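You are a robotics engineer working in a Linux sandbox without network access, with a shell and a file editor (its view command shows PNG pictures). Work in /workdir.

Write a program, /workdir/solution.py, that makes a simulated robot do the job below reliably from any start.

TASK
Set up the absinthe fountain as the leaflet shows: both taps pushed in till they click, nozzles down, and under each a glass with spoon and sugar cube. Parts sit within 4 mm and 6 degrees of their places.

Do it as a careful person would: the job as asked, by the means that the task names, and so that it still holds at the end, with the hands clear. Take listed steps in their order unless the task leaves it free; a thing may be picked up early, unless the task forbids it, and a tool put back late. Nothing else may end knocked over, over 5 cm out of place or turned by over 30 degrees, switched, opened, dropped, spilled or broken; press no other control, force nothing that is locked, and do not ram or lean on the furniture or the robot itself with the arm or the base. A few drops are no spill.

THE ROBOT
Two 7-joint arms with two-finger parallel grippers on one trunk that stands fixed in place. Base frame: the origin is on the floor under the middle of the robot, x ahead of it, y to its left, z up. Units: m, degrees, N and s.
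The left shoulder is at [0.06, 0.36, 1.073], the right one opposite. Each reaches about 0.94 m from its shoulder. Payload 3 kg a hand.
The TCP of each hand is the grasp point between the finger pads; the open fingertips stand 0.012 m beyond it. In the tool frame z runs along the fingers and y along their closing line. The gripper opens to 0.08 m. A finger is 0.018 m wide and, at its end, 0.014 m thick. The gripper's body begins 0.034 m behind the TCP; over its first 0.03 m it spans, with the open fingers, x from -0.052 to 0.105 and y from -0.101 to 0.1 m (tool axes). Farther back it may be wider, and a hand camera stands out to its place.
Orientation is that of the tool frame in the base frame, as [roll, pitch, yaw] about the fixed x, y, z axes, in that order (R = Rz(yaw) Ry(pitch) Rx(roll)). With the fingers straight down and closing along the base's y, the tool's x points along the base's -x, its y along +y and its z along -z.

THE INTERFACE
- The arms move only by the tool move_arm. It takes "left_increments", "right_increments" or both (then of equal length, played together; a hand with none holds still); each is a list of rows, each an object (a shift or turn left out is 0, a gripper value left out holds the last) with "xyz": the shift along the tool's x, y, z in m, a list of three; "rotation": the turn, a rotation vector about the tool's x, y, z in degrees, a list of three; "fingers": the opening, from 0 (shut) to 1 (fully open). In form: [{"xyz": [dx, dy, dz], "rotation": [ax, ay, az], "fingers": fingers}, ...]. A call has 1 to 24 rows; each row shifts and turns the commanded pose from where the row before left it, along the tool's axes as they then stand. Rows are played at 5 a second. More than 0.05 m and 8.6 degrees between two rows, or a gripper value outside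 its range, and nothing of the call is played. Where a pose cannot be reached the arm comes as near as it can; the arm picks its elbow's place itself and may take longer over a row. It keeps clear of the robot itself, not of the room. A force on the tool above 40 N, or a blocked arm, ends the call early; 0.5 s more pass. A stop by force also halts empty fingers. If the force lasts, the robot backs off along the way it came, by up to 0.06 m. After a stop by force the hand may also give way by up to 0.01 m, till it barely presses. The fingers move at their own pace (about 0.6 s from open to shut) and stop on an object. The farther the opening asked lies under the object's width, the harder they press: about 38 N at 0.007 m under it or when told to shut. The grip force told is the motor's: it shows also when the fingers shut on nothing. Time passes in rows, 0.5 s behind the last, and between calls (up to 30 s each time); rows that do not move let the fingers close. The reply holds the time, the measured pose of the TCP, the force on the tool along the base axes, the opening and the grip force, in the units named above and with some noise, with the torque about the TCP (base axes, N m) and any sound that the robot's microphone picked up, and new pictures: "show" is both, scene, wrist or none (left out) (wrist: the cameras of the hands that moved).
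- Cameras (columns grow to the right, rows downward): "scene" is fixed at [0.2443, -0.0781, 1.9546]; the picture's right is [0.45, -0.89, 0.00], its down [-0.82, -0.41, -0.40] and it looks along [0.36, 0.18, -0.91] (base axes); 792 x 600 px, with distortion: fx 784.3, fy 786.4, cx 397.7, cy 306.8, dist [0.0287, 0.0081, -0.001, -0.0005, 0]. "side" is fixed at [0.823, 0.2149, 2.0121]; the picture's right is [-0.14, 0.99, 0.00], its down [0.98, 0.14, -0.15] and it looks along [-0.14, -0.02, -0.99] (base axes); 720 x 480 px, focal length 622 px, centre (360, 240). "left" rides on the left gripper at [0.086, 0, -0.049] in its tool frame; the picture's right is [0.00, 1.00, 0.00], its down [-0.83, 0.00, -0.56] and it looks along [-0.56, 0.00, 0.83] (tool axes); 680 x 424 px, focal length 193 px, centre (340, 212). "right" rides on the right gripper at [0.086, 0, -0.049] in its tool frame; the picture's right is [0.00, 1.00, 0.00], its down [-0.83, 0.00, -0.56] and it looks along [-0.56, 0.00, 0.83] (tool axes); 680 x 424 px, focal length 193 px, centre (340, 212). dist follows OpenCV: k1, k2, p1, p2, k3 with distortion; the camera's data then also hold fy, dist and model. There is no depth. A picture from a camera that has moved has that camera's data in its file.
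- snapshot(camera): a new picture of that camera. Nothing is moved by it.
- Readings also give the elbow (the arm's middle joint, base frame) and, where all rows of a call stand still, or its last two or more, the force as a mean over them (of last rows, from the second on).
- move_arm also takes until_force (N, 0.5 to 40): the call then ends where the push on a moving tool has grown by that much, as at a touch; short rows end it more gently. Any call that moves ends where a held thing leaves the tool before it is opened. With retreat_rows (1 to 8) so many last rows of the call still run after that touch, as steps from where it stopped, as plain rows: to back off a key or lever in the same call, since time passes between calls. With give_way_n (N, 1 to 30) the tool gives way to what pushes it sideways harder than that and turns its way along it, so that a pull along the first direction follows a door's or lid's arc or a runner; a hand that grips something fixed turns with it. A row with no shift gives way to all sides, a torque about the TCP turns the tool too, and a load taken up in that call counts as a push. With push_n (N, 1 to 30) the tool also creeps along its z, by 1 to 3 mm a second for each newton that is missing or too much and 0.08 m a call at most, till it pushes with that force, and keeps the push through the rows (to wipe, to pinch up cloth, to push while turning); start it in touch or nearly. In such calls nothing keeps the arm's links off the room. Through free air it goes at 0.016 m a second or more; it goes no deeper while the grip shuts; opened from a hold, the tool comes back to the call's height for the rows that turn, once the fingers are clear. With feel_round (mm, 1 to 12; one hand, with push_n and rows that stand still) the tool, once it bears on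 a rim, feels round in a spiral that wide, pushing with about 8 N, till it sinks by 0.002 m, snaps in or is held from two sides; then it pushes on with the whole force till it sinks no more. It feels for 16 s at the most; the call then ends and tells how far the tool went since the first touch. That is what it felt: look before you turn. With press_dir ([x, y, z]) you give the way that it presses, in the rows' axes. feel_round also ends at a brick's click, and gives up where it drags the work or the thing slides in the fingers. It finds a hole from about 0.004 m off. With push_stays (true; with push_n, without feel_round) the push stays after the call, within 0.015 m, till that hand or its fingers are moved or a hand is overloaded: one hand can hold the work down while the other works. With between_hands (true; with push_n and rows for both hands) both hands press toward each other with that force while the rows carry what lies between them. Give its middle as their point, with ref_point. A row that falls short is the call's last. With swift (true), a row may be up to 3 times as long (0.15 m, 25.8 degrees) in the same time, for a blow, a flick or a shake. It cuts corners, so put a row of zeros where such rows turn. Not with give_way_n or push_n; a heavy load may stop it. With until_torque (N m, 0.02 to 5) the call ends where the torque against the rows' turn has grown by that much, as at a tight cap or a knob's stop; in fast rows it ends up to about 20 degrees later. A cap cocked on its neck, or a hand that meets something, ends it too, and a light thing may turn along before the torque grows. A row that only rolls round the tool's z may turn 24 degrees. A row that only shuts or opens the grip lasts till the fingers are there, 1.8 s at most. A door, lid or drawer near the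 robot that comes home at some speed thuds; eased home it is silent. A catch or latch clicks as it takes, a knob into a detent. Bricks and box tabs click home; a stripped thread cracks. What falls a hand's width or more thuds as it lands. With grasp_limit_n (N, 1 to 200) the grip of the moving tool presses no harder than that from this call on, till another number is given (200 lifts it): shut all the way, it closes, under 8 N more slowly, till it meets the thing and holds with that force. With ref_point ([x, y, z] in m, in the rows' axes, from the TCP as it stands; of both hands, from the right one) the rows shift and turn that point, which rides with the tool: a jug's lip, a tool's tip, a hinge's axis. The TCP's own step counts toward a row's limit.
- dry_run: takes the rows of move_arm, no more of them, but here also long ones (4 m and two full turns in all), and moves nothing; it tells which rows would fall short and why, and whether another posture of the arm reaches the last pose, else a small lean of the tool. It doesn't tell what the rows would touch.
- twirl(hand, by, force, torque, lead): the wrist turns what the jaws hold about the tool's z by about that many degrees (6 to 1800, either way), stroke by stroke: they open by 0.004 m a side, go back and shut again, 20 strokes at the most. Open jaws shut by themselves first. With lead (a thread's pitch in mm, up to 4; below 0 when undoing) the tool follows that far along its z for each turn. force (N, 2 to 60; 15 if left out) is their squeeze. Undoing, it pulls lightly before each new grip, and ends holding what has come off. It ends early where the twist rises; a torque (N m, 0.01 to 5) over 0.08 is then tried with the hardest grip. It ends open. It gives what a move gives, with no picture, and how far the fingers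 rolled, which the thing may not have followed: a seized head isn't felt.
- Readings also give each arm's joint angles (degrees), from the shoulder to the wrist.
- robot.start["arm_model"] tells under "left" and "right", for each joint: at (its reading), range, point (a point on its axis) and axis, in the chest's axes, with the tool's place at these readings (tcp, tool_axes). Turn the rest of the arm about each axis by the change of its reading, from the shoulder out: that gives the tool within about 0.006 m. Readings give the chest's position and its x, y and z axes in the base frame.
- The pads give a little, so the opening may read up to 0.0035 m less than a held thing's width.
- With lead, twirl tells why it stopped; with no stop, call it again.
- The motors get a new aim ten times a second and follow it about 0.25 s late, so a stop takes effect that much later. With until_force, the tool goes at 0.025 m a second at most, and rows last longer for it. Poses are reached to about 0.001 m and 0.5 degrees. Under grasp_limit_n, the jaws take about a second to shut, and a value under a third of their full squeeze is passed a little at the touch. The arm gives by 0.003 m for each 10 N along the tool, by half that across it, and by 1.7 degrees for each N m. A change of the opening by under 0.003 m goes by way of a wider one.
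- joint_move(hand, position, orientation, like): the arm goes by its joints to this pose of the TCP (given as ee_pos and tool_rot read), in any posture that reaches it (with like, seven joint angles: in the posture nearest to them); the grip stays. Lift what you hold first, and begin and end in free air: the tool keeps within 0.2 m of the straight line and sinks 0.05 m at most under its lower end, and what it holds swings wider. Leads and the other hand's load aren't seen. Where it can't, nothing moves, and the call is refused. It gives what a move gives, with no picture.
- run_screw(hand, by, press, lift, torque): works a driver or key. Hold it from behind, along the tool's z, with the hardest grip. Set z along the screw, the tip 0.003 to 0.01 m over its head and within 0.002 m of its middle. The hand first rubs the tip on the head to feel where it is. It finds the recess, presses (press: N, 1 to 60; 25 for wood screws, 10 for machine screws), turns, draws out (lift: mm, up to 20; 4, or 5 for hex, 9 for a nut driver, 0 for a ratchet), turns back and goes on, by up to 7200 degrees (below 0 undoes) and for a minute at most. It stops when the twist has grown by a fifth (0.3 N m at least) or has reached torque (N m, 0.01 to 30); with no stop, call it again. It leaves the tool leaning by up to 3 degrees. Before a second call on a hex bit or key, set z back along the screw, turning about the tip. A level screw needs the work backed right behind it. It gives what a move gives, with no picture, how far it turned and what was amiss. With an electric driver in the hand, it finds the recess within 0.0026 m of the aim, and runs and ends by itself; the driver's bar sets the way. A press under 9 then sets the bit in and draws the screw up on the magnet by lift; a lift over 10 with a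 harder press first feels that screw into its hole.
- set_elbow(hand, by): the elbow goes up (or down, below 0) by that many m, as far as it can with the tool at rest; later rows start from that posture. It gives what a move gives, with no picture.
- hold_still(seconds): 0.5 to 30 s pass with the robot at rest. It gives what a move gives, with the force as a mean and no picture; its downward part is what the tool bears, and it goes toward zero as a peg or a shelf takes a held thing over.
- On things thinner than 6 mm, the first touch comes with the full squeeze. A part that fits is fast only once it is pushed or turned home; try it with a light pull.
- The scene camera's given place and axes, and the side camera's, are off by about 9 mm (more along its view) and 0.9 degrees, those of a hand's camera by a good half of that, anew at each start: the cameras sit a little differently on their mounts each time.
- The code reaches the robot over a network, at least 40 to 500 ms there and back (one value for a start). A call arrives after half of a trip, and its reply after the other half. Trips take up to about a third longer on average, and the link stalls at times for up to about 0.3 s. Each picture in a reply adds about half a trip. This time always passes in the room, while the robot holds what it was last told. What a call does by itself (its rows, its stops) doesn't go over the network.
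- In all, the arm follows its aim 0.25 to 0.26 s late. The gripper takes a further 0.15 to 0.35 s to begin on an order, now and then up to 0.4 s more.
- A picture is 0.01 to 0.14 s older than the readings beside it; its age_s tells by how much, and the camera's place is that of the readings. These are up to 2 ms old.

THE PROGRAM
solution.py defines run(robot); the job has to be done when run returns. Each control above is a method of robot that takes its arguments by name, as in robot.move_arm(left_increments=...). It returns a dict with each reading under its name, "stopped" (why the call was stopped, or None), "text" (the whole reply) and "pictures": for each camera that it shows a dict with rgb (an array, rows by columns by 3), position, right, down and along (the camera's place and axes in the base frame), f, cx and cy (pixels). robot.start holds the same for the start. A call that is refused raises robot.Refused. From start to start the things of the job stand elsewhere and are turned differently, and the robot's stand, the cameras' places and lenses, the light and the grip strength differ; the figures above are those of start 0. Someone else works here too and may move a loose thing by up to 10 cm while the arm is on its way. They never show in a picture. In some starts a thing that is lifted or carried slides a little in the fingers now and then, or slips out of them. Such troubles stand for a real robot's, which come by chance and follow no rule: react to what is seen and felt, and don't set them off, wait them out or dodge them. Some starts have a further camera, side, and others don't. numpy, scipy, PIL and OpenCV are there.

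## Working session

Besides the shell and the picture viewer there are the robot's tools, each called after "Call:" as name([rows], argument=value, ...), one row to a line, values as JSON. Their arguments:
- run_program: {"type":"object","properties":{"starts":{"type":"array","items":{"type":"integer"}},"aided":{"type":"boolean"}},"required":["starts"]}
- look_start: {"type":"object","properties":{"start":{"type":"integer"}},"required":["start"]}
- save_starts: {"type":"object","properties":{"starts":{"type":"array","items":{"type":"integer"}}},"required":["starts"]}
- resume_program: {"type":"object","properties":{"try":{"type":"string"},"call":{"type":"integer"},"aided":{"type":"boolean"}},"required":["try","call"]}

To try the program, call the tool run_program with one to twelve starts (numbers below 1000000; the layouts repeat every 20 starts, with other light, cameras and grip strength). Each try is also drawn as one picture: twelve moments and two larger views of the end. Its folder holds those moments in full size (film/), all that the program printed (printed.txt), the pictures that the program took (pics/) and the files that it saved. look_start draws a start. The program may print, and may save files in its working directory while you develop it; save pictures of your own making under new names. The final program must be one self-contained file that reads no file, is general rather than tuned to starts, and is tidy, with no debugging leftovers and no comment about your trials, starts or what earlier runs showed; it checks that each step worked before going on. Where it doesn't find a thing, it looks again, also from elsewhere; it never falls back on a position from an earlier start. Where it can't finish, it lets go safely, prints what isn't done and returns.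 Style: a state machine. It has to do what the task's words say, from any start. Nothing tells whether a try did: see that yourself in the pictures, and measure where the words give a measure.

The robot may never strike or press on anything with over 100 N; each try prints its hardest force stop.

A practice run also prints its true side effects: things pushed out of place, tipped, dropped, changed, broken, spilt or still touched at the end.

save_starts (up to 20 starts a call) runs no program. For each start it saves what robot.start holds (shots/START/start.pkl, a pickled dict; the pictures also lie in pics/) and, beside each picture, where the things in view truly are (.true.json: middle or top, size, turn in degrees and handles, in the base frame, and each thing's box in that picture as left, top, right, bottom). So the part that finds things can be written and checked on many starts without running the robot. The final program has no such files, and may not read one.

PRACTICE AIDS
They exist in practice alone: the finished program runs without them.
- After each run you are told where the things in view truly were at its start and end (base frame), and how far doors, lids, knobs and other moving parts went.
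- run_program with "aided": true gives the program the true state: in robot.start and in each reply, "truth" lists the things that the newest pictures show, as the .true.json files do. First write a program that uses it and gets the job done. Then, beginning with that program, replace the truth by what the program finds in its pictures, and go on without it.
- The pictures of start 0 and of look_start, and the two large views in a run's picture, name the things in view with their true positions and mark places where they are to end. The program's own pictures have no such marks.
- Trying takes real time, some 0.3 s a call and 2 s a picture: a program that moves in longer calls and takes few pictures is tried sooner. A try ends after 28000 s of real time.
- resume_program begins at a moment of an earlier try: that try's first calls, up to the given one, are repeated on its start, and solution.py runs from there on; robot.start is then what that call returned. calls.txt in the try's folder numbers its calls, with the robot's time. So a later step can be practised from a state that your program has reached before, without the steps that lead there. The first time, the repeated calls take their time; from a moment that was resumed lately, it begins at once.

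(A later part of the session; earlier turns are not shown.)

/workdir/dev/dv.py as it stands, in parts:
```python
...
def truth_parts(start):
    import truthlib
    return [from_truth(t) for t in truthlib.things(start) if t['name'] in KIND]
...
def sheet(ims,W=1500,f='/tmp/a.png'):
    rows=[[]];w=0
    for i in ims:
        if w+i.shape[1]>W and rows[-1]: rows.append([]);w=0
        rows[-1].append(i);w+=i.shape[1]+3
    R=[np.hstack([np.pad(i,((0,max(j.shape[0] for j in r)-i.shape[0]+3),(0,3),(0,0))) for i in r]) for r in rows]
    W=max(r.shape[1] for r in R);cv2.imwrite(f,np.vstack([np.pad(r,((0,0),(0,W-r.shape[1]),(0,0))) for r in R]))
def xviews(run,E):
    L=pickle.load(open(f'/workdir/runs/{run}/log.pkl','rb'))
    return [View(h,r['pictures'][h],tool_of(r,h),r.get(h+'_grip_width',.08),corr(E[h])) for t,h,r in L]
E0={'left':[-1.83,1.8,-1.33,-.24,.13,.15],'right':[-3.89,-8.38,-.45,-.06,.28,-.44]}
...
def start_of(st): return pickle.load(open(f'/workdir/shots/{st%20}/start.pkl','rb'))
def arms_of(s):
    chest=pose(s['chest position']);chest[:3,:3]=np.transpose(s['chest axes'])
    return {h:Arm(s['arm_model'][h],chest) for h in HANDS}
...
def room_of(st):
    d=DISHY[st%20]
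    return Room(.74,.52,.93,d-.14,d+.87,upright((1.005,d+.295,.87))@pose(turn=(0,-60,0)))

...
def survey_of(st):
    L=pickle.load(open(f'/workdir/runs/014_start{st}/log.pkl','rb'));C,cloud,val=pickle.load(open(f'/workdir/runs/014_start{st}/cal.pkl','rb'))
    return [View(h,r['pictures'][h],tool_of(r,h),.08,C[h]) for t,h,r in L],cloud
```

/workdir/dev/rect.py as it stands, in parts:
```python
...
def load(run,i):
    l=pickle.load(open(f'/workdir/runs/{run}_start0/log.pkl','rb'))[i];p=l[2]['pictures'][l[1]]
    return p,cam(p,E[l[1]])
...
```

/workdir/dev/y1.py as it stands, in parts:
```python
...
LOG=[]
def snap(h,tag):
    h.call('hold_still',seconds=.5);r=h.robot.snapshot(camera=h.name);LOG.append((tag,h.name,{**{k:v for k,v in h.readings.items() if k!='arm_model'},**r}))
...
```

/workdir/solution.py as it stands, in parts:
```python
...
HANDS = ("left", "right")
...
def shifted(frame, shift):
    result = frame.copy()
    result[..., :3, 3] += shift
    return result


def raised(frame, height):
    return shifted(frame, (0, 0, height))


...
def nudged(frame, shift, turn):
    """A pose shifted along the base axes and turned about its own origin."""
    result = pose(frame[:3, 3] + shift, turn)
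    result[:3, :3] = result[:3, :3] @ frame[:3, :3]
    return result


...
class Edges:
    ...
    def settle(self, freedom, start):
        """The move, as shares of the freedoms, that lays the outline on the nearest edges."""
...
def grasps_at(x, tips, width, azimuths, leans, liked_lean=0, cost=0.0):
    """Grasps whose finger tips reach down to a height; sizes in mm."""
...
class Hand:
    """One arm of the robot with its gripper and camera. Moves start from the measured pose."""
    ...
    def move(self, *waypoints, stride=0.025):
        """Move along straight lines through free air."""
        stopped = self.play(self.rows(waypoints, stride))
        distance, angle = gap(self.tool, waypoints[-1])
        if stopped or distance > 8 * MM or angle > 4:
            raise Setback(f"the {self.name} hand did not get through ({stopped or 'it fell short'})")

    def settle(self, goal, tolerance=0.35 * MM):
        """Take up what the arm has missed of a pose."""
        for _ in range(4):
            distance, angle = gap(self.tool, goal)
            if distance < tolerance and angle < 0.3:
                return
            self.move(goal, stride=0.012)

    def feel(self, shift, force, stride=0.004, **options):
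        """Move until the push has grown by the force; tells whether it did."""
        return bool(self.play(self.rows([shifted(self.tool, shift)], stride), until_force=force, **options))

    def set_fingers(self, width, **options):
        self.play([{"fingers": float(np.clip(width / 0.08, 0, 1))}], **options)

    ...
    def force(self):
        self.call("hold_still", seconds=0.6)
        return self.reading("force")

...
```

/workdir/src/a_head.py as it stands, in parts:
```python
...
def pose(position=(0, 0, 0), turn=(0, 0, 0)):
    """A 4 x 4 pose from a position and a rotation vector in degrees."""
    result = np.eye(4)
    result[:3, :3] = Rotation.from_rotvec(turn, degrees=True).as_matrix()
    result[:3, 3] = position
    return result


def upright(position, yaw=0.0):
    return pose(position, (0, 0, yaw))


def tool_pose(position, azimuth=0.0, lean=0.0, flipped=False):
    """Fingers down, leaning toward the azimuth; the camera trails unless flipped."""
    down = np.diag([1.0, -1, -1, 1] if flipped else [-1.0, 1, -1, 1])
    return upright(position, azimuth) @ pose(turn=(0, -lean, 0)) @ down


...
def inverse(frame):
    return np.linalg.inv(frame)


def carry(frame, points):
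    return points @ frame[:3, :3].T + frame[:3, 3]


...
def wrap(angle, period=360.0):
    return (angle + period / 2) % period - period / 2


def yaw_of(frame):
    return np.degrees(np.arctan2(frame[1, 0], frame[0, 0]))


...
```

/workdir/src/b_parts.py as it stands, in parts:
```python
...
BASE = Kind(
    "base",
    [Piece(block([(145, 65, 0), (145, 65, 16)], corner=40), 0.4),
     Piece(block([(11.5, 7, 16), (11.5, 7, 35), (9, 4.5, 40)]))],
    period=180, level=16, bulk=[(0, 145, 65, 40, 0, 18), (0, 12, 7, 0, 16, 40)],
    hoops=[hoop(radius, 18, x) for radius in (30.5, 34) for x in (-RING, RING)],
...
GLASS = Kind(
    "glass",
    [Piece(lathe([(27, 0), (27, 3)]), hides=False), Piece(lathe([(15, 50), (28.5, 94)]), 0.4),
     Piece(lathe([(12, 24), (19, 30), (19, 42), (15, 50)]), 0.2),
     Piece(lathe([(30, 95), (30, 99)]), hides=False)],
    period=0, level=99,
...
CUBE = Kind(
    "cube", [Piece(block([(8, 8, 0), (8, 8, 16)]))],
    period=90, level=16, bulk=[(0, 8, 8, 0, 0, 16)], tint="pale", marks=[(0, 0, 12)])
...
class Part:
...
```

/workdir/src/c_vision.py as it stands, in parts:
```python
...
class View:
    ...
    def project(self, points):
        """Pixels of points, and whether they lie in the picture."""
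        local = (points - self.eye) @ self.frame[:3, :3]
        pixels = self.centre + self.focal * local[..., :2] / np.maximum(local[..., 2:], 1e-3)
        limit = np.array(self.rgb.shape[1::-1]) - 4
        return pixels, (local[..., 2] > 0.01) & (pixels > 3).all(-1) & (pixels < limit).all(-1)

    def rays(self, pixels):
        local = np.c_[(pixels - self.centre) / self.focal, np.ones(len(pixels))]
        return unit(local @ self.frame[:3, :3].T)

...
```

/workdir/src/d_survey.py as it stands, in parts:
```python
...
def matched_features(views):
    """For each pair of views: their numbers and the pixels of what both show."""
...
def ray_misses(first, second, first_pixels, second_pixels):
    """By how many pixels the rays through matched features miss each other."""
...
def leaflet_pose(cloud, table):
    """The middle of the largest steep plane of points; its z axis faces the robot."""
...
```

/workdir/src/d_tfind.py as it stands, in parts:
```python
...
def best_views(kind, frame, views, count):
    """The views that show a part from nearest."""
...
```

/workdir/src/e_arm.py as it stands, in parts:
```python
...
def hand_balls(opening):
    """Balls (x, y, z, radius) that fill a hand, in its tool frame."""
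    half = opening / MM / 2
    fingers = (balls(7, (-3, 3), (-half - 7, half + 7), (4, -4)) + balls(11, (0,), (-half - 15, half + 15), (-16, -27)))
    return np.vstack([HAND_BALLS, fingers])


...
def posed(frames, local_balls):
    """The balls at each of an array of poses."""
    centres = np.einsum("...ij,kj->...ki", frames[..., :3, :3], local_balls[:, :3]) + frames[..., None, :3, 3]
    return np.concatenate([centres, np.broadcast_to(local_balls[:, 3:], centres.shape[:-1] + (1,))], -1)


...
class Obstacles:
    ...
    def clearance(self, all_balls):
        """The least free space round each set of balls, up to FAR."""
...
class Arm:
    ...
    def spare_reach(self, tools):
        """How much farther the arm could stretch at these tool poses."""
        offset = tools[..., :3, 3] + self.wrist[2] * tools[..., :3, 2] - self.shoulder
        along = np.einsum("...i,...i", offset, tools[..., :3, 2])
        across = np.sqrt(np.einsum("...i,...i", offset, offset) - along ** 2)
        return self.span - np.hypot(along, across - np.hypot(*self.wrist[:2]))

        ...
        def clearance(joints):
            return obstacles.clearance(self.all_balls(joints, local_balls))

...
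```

Call:
resume_program(try="runs/008_start0", call=213, aided=true)

```text
start 0: the program crashed; ended at 289 s after 4 calls; force stops 0; side effects: none; picture: runs/015_start0/film.png
truly, at the start (base frame, m): fountain base middle [0.762, 0.231, 0.76], turned -95.0 degrees; fountain stem middle [0.896, 0.593, 0.812], turned 95.0 degrees; fountain globe middle [0.755, 0.482, 0.807], turned -126.0 degrees; ice basket middle [0.625, 0.391, 0.778], turned -50.0 degrees; fountain lid middle [0.735, 0.641, 0.761], turned -140.0 degrees; absinthe glass middle [0.84, -0.005, 0.789], turned 127.0 degrees; absinthe spoon middle [0.592, -0.004, 0.758], turned -166.0 degrees; sugar cube middle [0.786, -0.123, 0.748], turned -98.0 degrees; absinthe glass middle [0.891, -0.174, 0.789], turned 45.0 degrees; absinthe spoon middle [0.608, -0.068, 0.758], turned -166.0 degrees; sugar cube middle [0.569, -0.207, 0.748], turned -106.0 degrees; fountain tap middle [0.626, 0.228, 0.776], turned -93.0 degrees; fountain tap middle [0.62, 0.128, 0.776], turned -93.0 degrees; tap block middle [0.623, 0.178, 0.753], turned -93.0 degrees
truly, at the end (base frame, m): fountain base middle [0.762, 0.231, 0.76], turned -95.0 degrees; fountain stem middle [0.762, 0.231, 0.828], turned 85.0 degrees; fountain globe middle [0.762, 0.231, 0.948], turned -95.0 degrees; ice basket middle [0.762, 0.232, 0.989], turned -49.0 degrees; fountain lid middle [0.762, 0.232, 1.041], turned -139.0 degrees; absinthe glass middle [0.77, 0.328, 0.805], turned 101.0 degrees; absinthe spoon middle [0.592, -0.004, 0.758], turned -166.0 degrees; sugar cube middle [0.786, -0.123, 0.748], turned -98.0 degrees; absinthe glass middle [0.754, 0.134, 0.805], turned 55.0 degrees; absinthe spoon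 middle [0.608, -0.068, 0.758], turned -166.0 degrees; sugar cube middle [0.569, -0.207, 0.748], turned -106.0 degrees; fountain tap middle [0.626, 0.228, 0.776], turned -93.0 degrees; fountain tap middle [0.62, 0.128, 0.776], turned -93.0 degrees; leaflet middle [1.012, 0.159, 0.873], turned -89.0 degrees; spoon rest middle [0.611, -0.033, 0.748], turned -76.0 degrees; sugar dish middle [0.642, -0.165, 0.744], turned 9.0 degrees
Traceback (most recent call last):
  File "solution.py", line 1230, in run
    h.move(tool_pose((.85,-.02,.93),10,25));h.move(tool_pose((.90,.015,.83),10,30));snap(h,'l')
                                            ~~~~~~^^^^^^^^^^^^^^^^^^^^^^^^^^^^^^^^^
  File "solution.py", line 1160, in move
    raise Setback(f"the {self.name} hand did not get through ({stopped or 'it fell short'})")
<run_path>.Setback: the right hand did not get through (it fell short)
```

```bash
cd /workdir; cat > /tmp/v.py <<'EOF'
exec(open('/workdir/dev/dv.py').read())
V=xviews('015_start0',E0);V8=xviews('008_start0',E0)
# plane of the leaflet from features
pairs=matched_features(V);pts=[]
for i,j,a,b in pairs:
    ok=abs(ray_misses(V[i],V[j],a,b))<1.5;a=V[i].rays(a[ok]);b=V[j].rays(b[ok]);n=np.cross(a,b);s=(n*n).sum(1)
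    pts.append(V[i].eye+(np.einsum('ij,ij->i',np.cross(V[j].eye-V[i].eye,b),n)/s)[:,None]*a)
F=leaflet_pose(np.vstack(pts),.74);print(F)
ims=[]
for v in V[1:]:
    o=carry(inverse(F),np.array([.937,.035,.783]))
    u=np.arange(.085,-.085,-.00018);w=np.arange(.052,-.042,-.00018)
    P=carry(F,np.stack(np.broadcast_arrays(o[0]+w[:,None],o[1]+u[None]*np.sign(F[1,1]),0),-1))
    uv=v.project(P)[0].astype(np.float32);ims.append(cv2.remap(v.rgb[...,::-1].copy(),uv[...,0],uv[...,1],cv2.INTER_CUBIC))
sheet(ims,1000)
EOF
python3 /tmp/v.py
```

```text
Traceback (most recent call last):
  File "/tmp/v.py", line 8, in <module>
    F=leaflet_pose(np.vstack(pts),.74);print(F)
                   ~~~~~~~~~^^^^^
ValueError: need at least one array to concatenate
```

View /tmp/a.png

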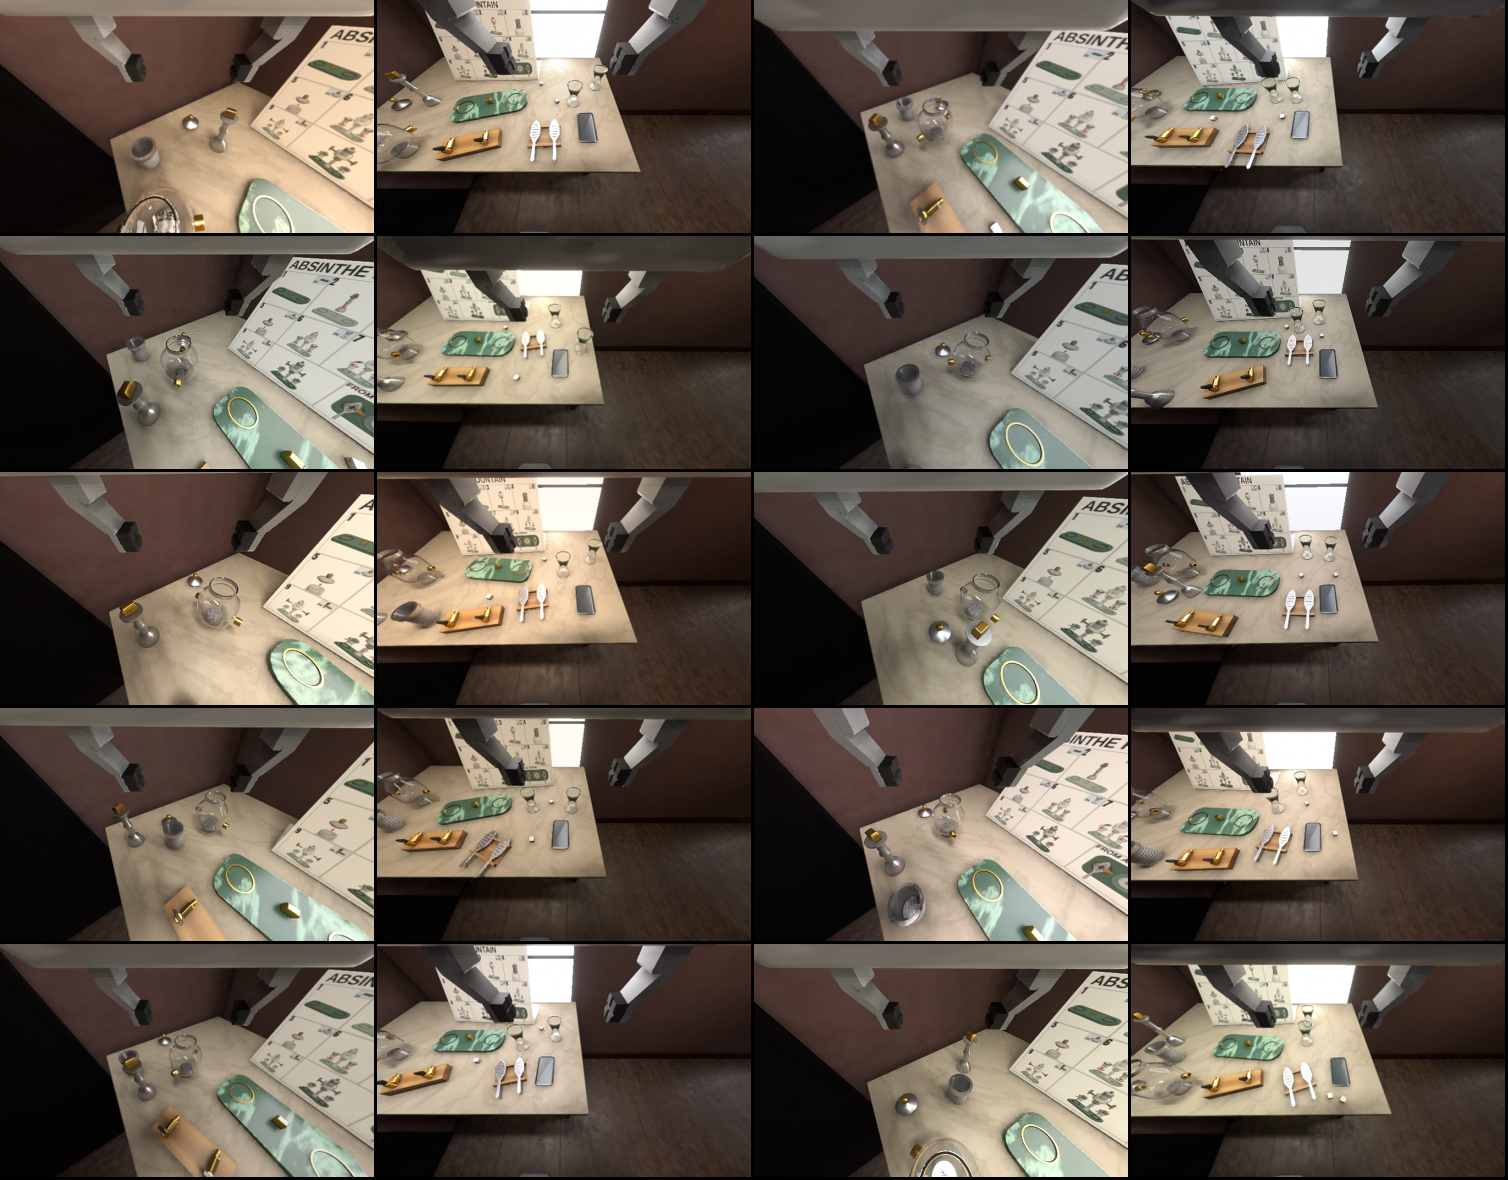

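```bash
cd /workdir; cat > /tmp/c.py <<'EOF'
exec(open('/workdir/dev/dv.py').read())
L=pickle.load(open('runs/008_start0/log.pkl','rb'))
print([(i,[(x['centre'][:2],x['yaw']) for x in r['truth'] if x['name']=='sugar dish']) for i,(t,h,r) in enumerate(L[:30]) if i%3==0])
arms=arms_of(start_of(0));room=room_of(0);room.leaflet=upright((.987,.166,.87),1)@pose(turn=(0,-60,0))
for p in (((.86,-.02,.90),25,45),((.895,.025,.835),25,52),((.915,.04,.83),25,52),((.90,.06,.84),25,58)):
    t=tool_pose(*p);print(arms['right'].spare_reach(t),Obstacles(room,[Part(GLASS,upright((.755,.134,.756)))]).clearance(posed(t[None],hand_balls(.08))))
EOF
python3 /tmp/c.py
```

```text
[(0, [([0.642, -0.165], 9.0)]), (3, []), (6, [([0.642, -0.165], 9.0)]), (9, []), (12, [([0.642, -0.165], 9.0)]), (15, [([0.642, -0.165], 9.0)]), (18, [([0.642, -0.165], 9.0)]), (21, [([0.642, -0.165], 9.0)]), (24, []), (27, [([0.642, -0.165], 9.0)])]
0.05288409989856191 [0.03]
-0.005333384103980987 [0.03]
-0.030268240910126587 [0.01]
-0.024234359241824488 [0.01]
```

```bash
cd /workdir; cat > dev/y3.py <<'EOF'
def run(robot):
  try:
    R=dict(robot.start);H={h:Hand(robot,h,R) for h in HANDS};h=H['right']
    h.move(shifted(h.tool,(0,-.08,.05)));h.set_fingers(.08)
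    h.move(tool_pose((.86,-.02,.90),25,45));snap(h,'l')
    h.move(tool_pose((.885,.01,.835),25,52));snap(h,'l')
    h.move(tool_pose((.905,-.02,.835),25,52));snap(h,'l')
  finally: pickle.dump(LOG,open('log.pkl','wb'))
EOF
cat src/*.py dev/y1.py dev/y3.py > solution.py; python3 -c "import solution"
```

```text
(no output)
```

Call:
resume_program(try="runs/008_start0", call=213, aided=true)

```text
start 0: the program ran to its end; ended at 295 s after 11 calls; force stops 0; side effects: none; picture: runs/016_start0/film.png
truly, at the start (base frame, m): fountain base middle [0.762, 0.231, 0.76], turned -95.0 degrees; fountain stem middle [0.896, 0.593, 0.812], turned 95.0 degrees; fountain globe middle [0.755, 0.482, 0.807], turned -126.0 degrees; ice basket middle [0.625, 0.391, 0.778], turned -50.0 degrees; fountain lid middle [0.735, 0.641, 0.761], turned -140.0 degrees; absinthe glass middle [0.84, -0.005, 0.789], turned 127.0 degrees; absinthe spoon middle [0.592, -0.004, 0.758], turned -166.0 degrees; sugar cube middle [0.786, -0.123, 0.748], turned -98.0 degrees; absinthe glass middle [0.891, -0.174, 0.789], turned 45.0 degrees; absinthe spoon middle [0.608, -0.068, 0.758], turned -166.0 degrees; sugar cube middle [0.569, -0.207, 0.748], turned -106.0 degrees; fountain tap middle [0.626, 0.228, 0.776], turned -93.0 degrees; fountain tap middle [0.62, 0.128, 0.776], turned -93.0 degrees; tap block middle [0.623, 0.178, 0.753], turned -93.0 degrees
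truly, at the end (base frame, m): fountain base middle [0.762, 0.231, 0.76], turned -95.0 degrees; fountain stem middle [0.762, 0.231, 0.828], turned 85.0 degrees; fountain globe middle [0.762, 0.231, 0.948], turned -95.0 degrees; ice basket middle [0.762, 0.232, 0.989], turned -49.0 degrees; fountain lid middle [0.762, 0.232, 1.041], turned -139.0 degrees; absinthe glass middle [0.77, 0.328, 0.805], turned 101.0 degrees; absinthe spoon middle [0.592, -0.004, 0.758], turned -166.0 degrees; sugar cube middle [0.786, -0.123, 0.748], turned -98.0 degrees; absinthe glass middle [0.754, 0.134, 0.805], turned 55.0 degrees; absinthe spoon middle [0.608, -0.068, 0.758], turned -166.0 degrees; sugar cube middle [0.569, -0.207, 0.748], turned -106.0 degrees; fountain tap middle [0.626, 0.228, 0.776], turned -93.0 degrees; fountain tap middle [0.62, 0.128, 0.776], turned -93.0 degrees; leaflet middle [1.012, 0.159, 0.873], turned -89.0 degrees; spoon rest middle [0.611, -0.033, 0.748], turned -76.0 degrees; sugar dish middle [0.642, -0.165, 0.744], turned 9.0 degrees
```

```bash
cd /workdir; sed -i 's/015_start0/016_start0/' /tmp/v.py; rm /tmp/a.png; python3 /tmp/v.py
```

```text
[[ 0.5  -0.01 -0.87  0.99]
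 [ 0.    1.   -0.01  0.16]
 [ 0.87  0.    0.5   0.87]
 [ 0.    0.    0.    1.  ]]
```

View /tmp/a.png

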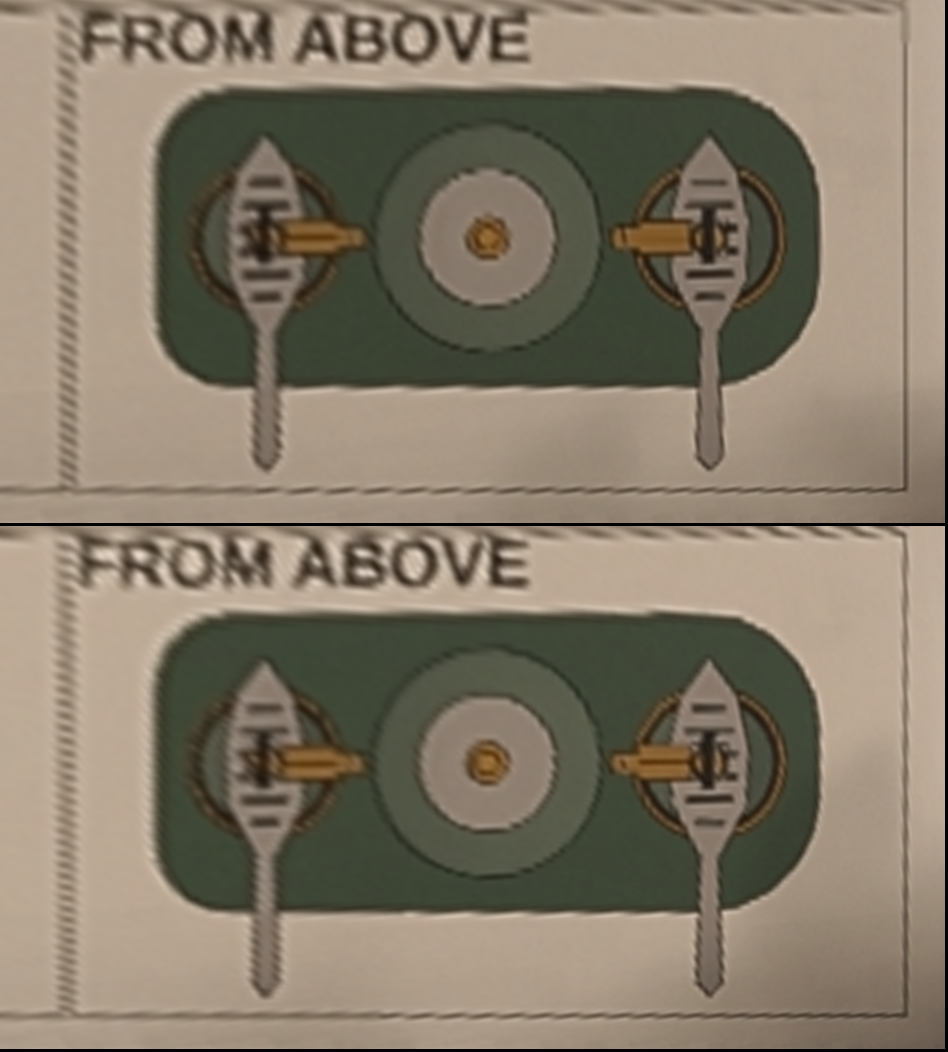

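```bash
cd /workdir; cat > /tmp/v.py <<'EOF'
exec(open('/workdir/dev/dv.py').read())
ims=[]
def rect(v,F,u,w):
    P=carry(F,np.stack(np.broadcast_arrays(w[:,None],u[None],0),-1))
    uv=v.project(P)[0].astype(np.float32);return cv2.remap(v.rgb[...,::-1].copy(),uv[...,0],uv[...,1],cv2.INTER_CUBIC)
for st in (21,26,22,36):
    V,cloud=survey_of(st);b=[p for p in truth_parts(st%20) if p.kind is BASE][0];print(st,yaw_of(b.frame))
    F=upright(b.position+(0,0,.016),wrap(yaw_of(b.frame)+90,180))
    ims.append(rect(V[2],F,np.arange(.16,-.16,-.0008),np.arange(.09,-.09,-.0008)))
    Lf=leaflet_pose(cloud,.74);s=np.sign(Lf[1,1]);C=Lf@pose((-.1,-.13*s,0))
    vs=best_views(CUBE,C,V,2)
    for v in vs: ims.append(rect(v,C,s*np.arange(.08,-.08,-.0004),np.arange(.045,-.045,-.0004)))
sheet(ims,1250)
EOF
python3 /tmp/v.py
```

```text
21 -76.0
26 84.0
22 -89.99999999999999
36 -96.00000000000001
```

View /tmp/a.png

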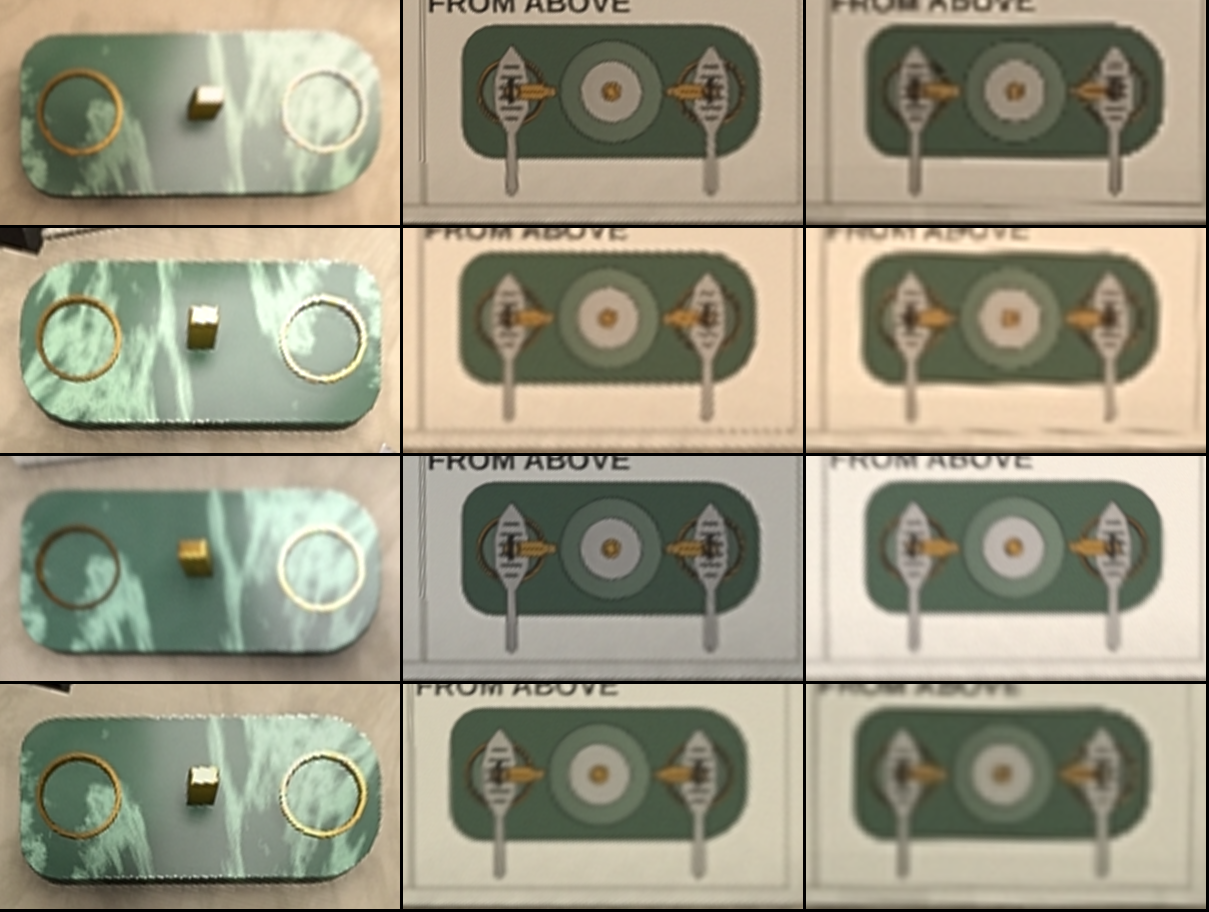

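```bash
cd /workdir; cat > dev/y3.py <<'EOF'
def run(robot):
  try:
    R=dict(robot.start);H={h:Hand(robot,h,R) for h in HANDS};h=H['left']
    H['right'].move(tool_pose((.40,-.42,1.08)))
    B=upright((.816,.085,.74),84)
    g=grasps_at(0,18,23,(0,),(0,))[0].frame
    G=B@pose((0,0,.03))@tool_pose((0,0,0),180,0)
    G=nudged(G,np.zeros(3),(0,-8,0))
    h.move(tool_pose((.6,.25,1.05),-30,10));h.move(raised(G,.08));h.set_fingers(.05);snap(h,'b')
    print(h.joints)
    h.move(G,stride=.01);h.settle(G);h.set_fingers(0);print(h.width,h.force(),truth0(robot))
    h.move(raised(G,.02),stride=.004);print(h.width,h.force(),truth0(robot));snap(h,'b')
    held=inverse(B)@G
    A=upright((.76,.085,.83),84)
    h.move(shifted(G,(-.01,0,.09)),A@held,stride=.015);print(h.force(),truth0(robot))
    h.move(upright((.76,.085,.83),174)@held,upright((.765,.085,.83),270)@held,stride=.012);print(h.joints,h.force(),truth0(robot))
    h.move(upright((.765,.085,.752),270)@held,stride=.012);print(h.feel(np.array([0,0,-.02]),12,stride=.002),h.force())
    h.set_fingers(.05);h.move(raised(h.tool,.08));print(truth0(robot))
  finally: pickle.dump(LOG,open('log.pkl','wb'))
def truth0(robot): return [(t['centre'],t['yaw'],t['tilt']) for t in robot.snapshot(camera='left')['truth'] if t['name']=='fountain base']
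EOF
cat src/*.py dev/y1.py dev/y3.py > solution.py; python3 -c "import solution"
```

```text
(no output)
```

Call:
run_program(starts=[6], aided=true)

```text
start 6: the program ran to its end; ended at 46 s after 32 calls; force stops 1, the hardest at 40 N; side effects: none; picture: runs/017_start6/film.png
truly, at the start (base frame, m): fountain base middle [0.816, 0.085, 0.76], turned 84.0 degrees; fountain stem middle [0.587, 0.43, 0.812], turned 14.0 degrees; fountain globe middle [0.763, 0.372, 0.807], turned -78.0 degrees; ice basket middle [0.59, 0.243, 0.778], turned 14.0 degrees; fountain lid middle [0.816, 0.528, 0.761], turned 23.0 degrees; absinthe glass middle [0.876, -0.339, 0.789], turned -25.0 degrees; absinthe spoon middle [0.644, -0.06, 0.758], turned -173.0 degrees; sugar cube middle [0.878, -0.114, 0.748], turned -12.0 degrees; absinthe glass middle [0.793, -0.206, 0.789], turned -8.0 degrees; absinthe spoon middle [0.652, -0.126, 0.758], turned -173.0 degrees; sugar cube middle [0.67, 0.074, 0.748], turned 78.0 degrees; fountain tap middle [0.578, 0.137, 0.776], turned -82.0 degrees; fountain tap middle [0.592, 0.038, 0.776], turned -82.0 degrees; sugar dish middle [0.66, -0.285, 0.744], turned 0.0 degrees; spoon rest middle [0.659, -0.091, 0.748], turned -83.0 degrees; tap block middle [0.585, 0.087, 0.753], turned -82.0 degrees
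truly, at the end (base frame, m): fountain base middle [0.816, 0.085, 0.76], turned 84.0 degrees; fountain stem middle [0.587, 0.43, 0.812], turned 14.0 degrees; fountain globe middle [0.763, 0.372, 0.807], turned -78.0 degrees; ice basket middle [0.59, 0.243, 0.778], turned 14.0 degrees; fountain lid middle [0.816, 0.528, 0.761], turned 23.0 degrees; absinthe glass middle [0.876, -0.339, 0.789], turned -25.0 degrees; absinthe spoon middle [0.644, -0.06, 0.758], turned -173.0 degrees; sugar cube middle [0.878, -0.114, 0.748], turned -12.0 degrees; absinthe glass middle [0.793, -0.206, 0.789], turned -8.0 degrees; absinthe spoon middle [0.652, -0.126, 0.758], turned -173.0 degrees; sugar cube middle [0.67, 0.074, 0.748], turned 78.0 degrees; fountain tap middle [0.578, 0.137, 0.776], turned -82.0 degrees; fountain tap middle [0.592, 0.038, 0.776], turned -82.0 degrees; tap block middle [0.585, 0.087, 0.753], turned -82.0 degrees; spoon rest middle [0.659, -0.091, 0.748], turned -83.0 degrees; leaflet middle [1.028, 0.106, 0.873], turned -86.0 degrees
[ 14.8  60.5   9.4  59.  -13.1  53.6 -69.7]
0.0365 [-0.4  0.6  3.3] [([0.815, 0.085, 0.76], 84.0, 0)]
0.0432 [ 0.2  0.5 -0.3] [([0.815, 0.085, 0.76], 84.0, 0)]
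[-0.5  0.2 -0.4] [([0.815, 0.085, 0.76], 84.0, 0)]
[ 29.9  59.8 -16.7  56.9  18.5  72.8 103.6] [ 1.2 -0.4 -0.2] [([0.815, 0.085, 0.76], 84.0, 0)]
True [-0.1 -1.   0.2]
[([0.816, 0.085, 0.76], 84.0, 0)]
```

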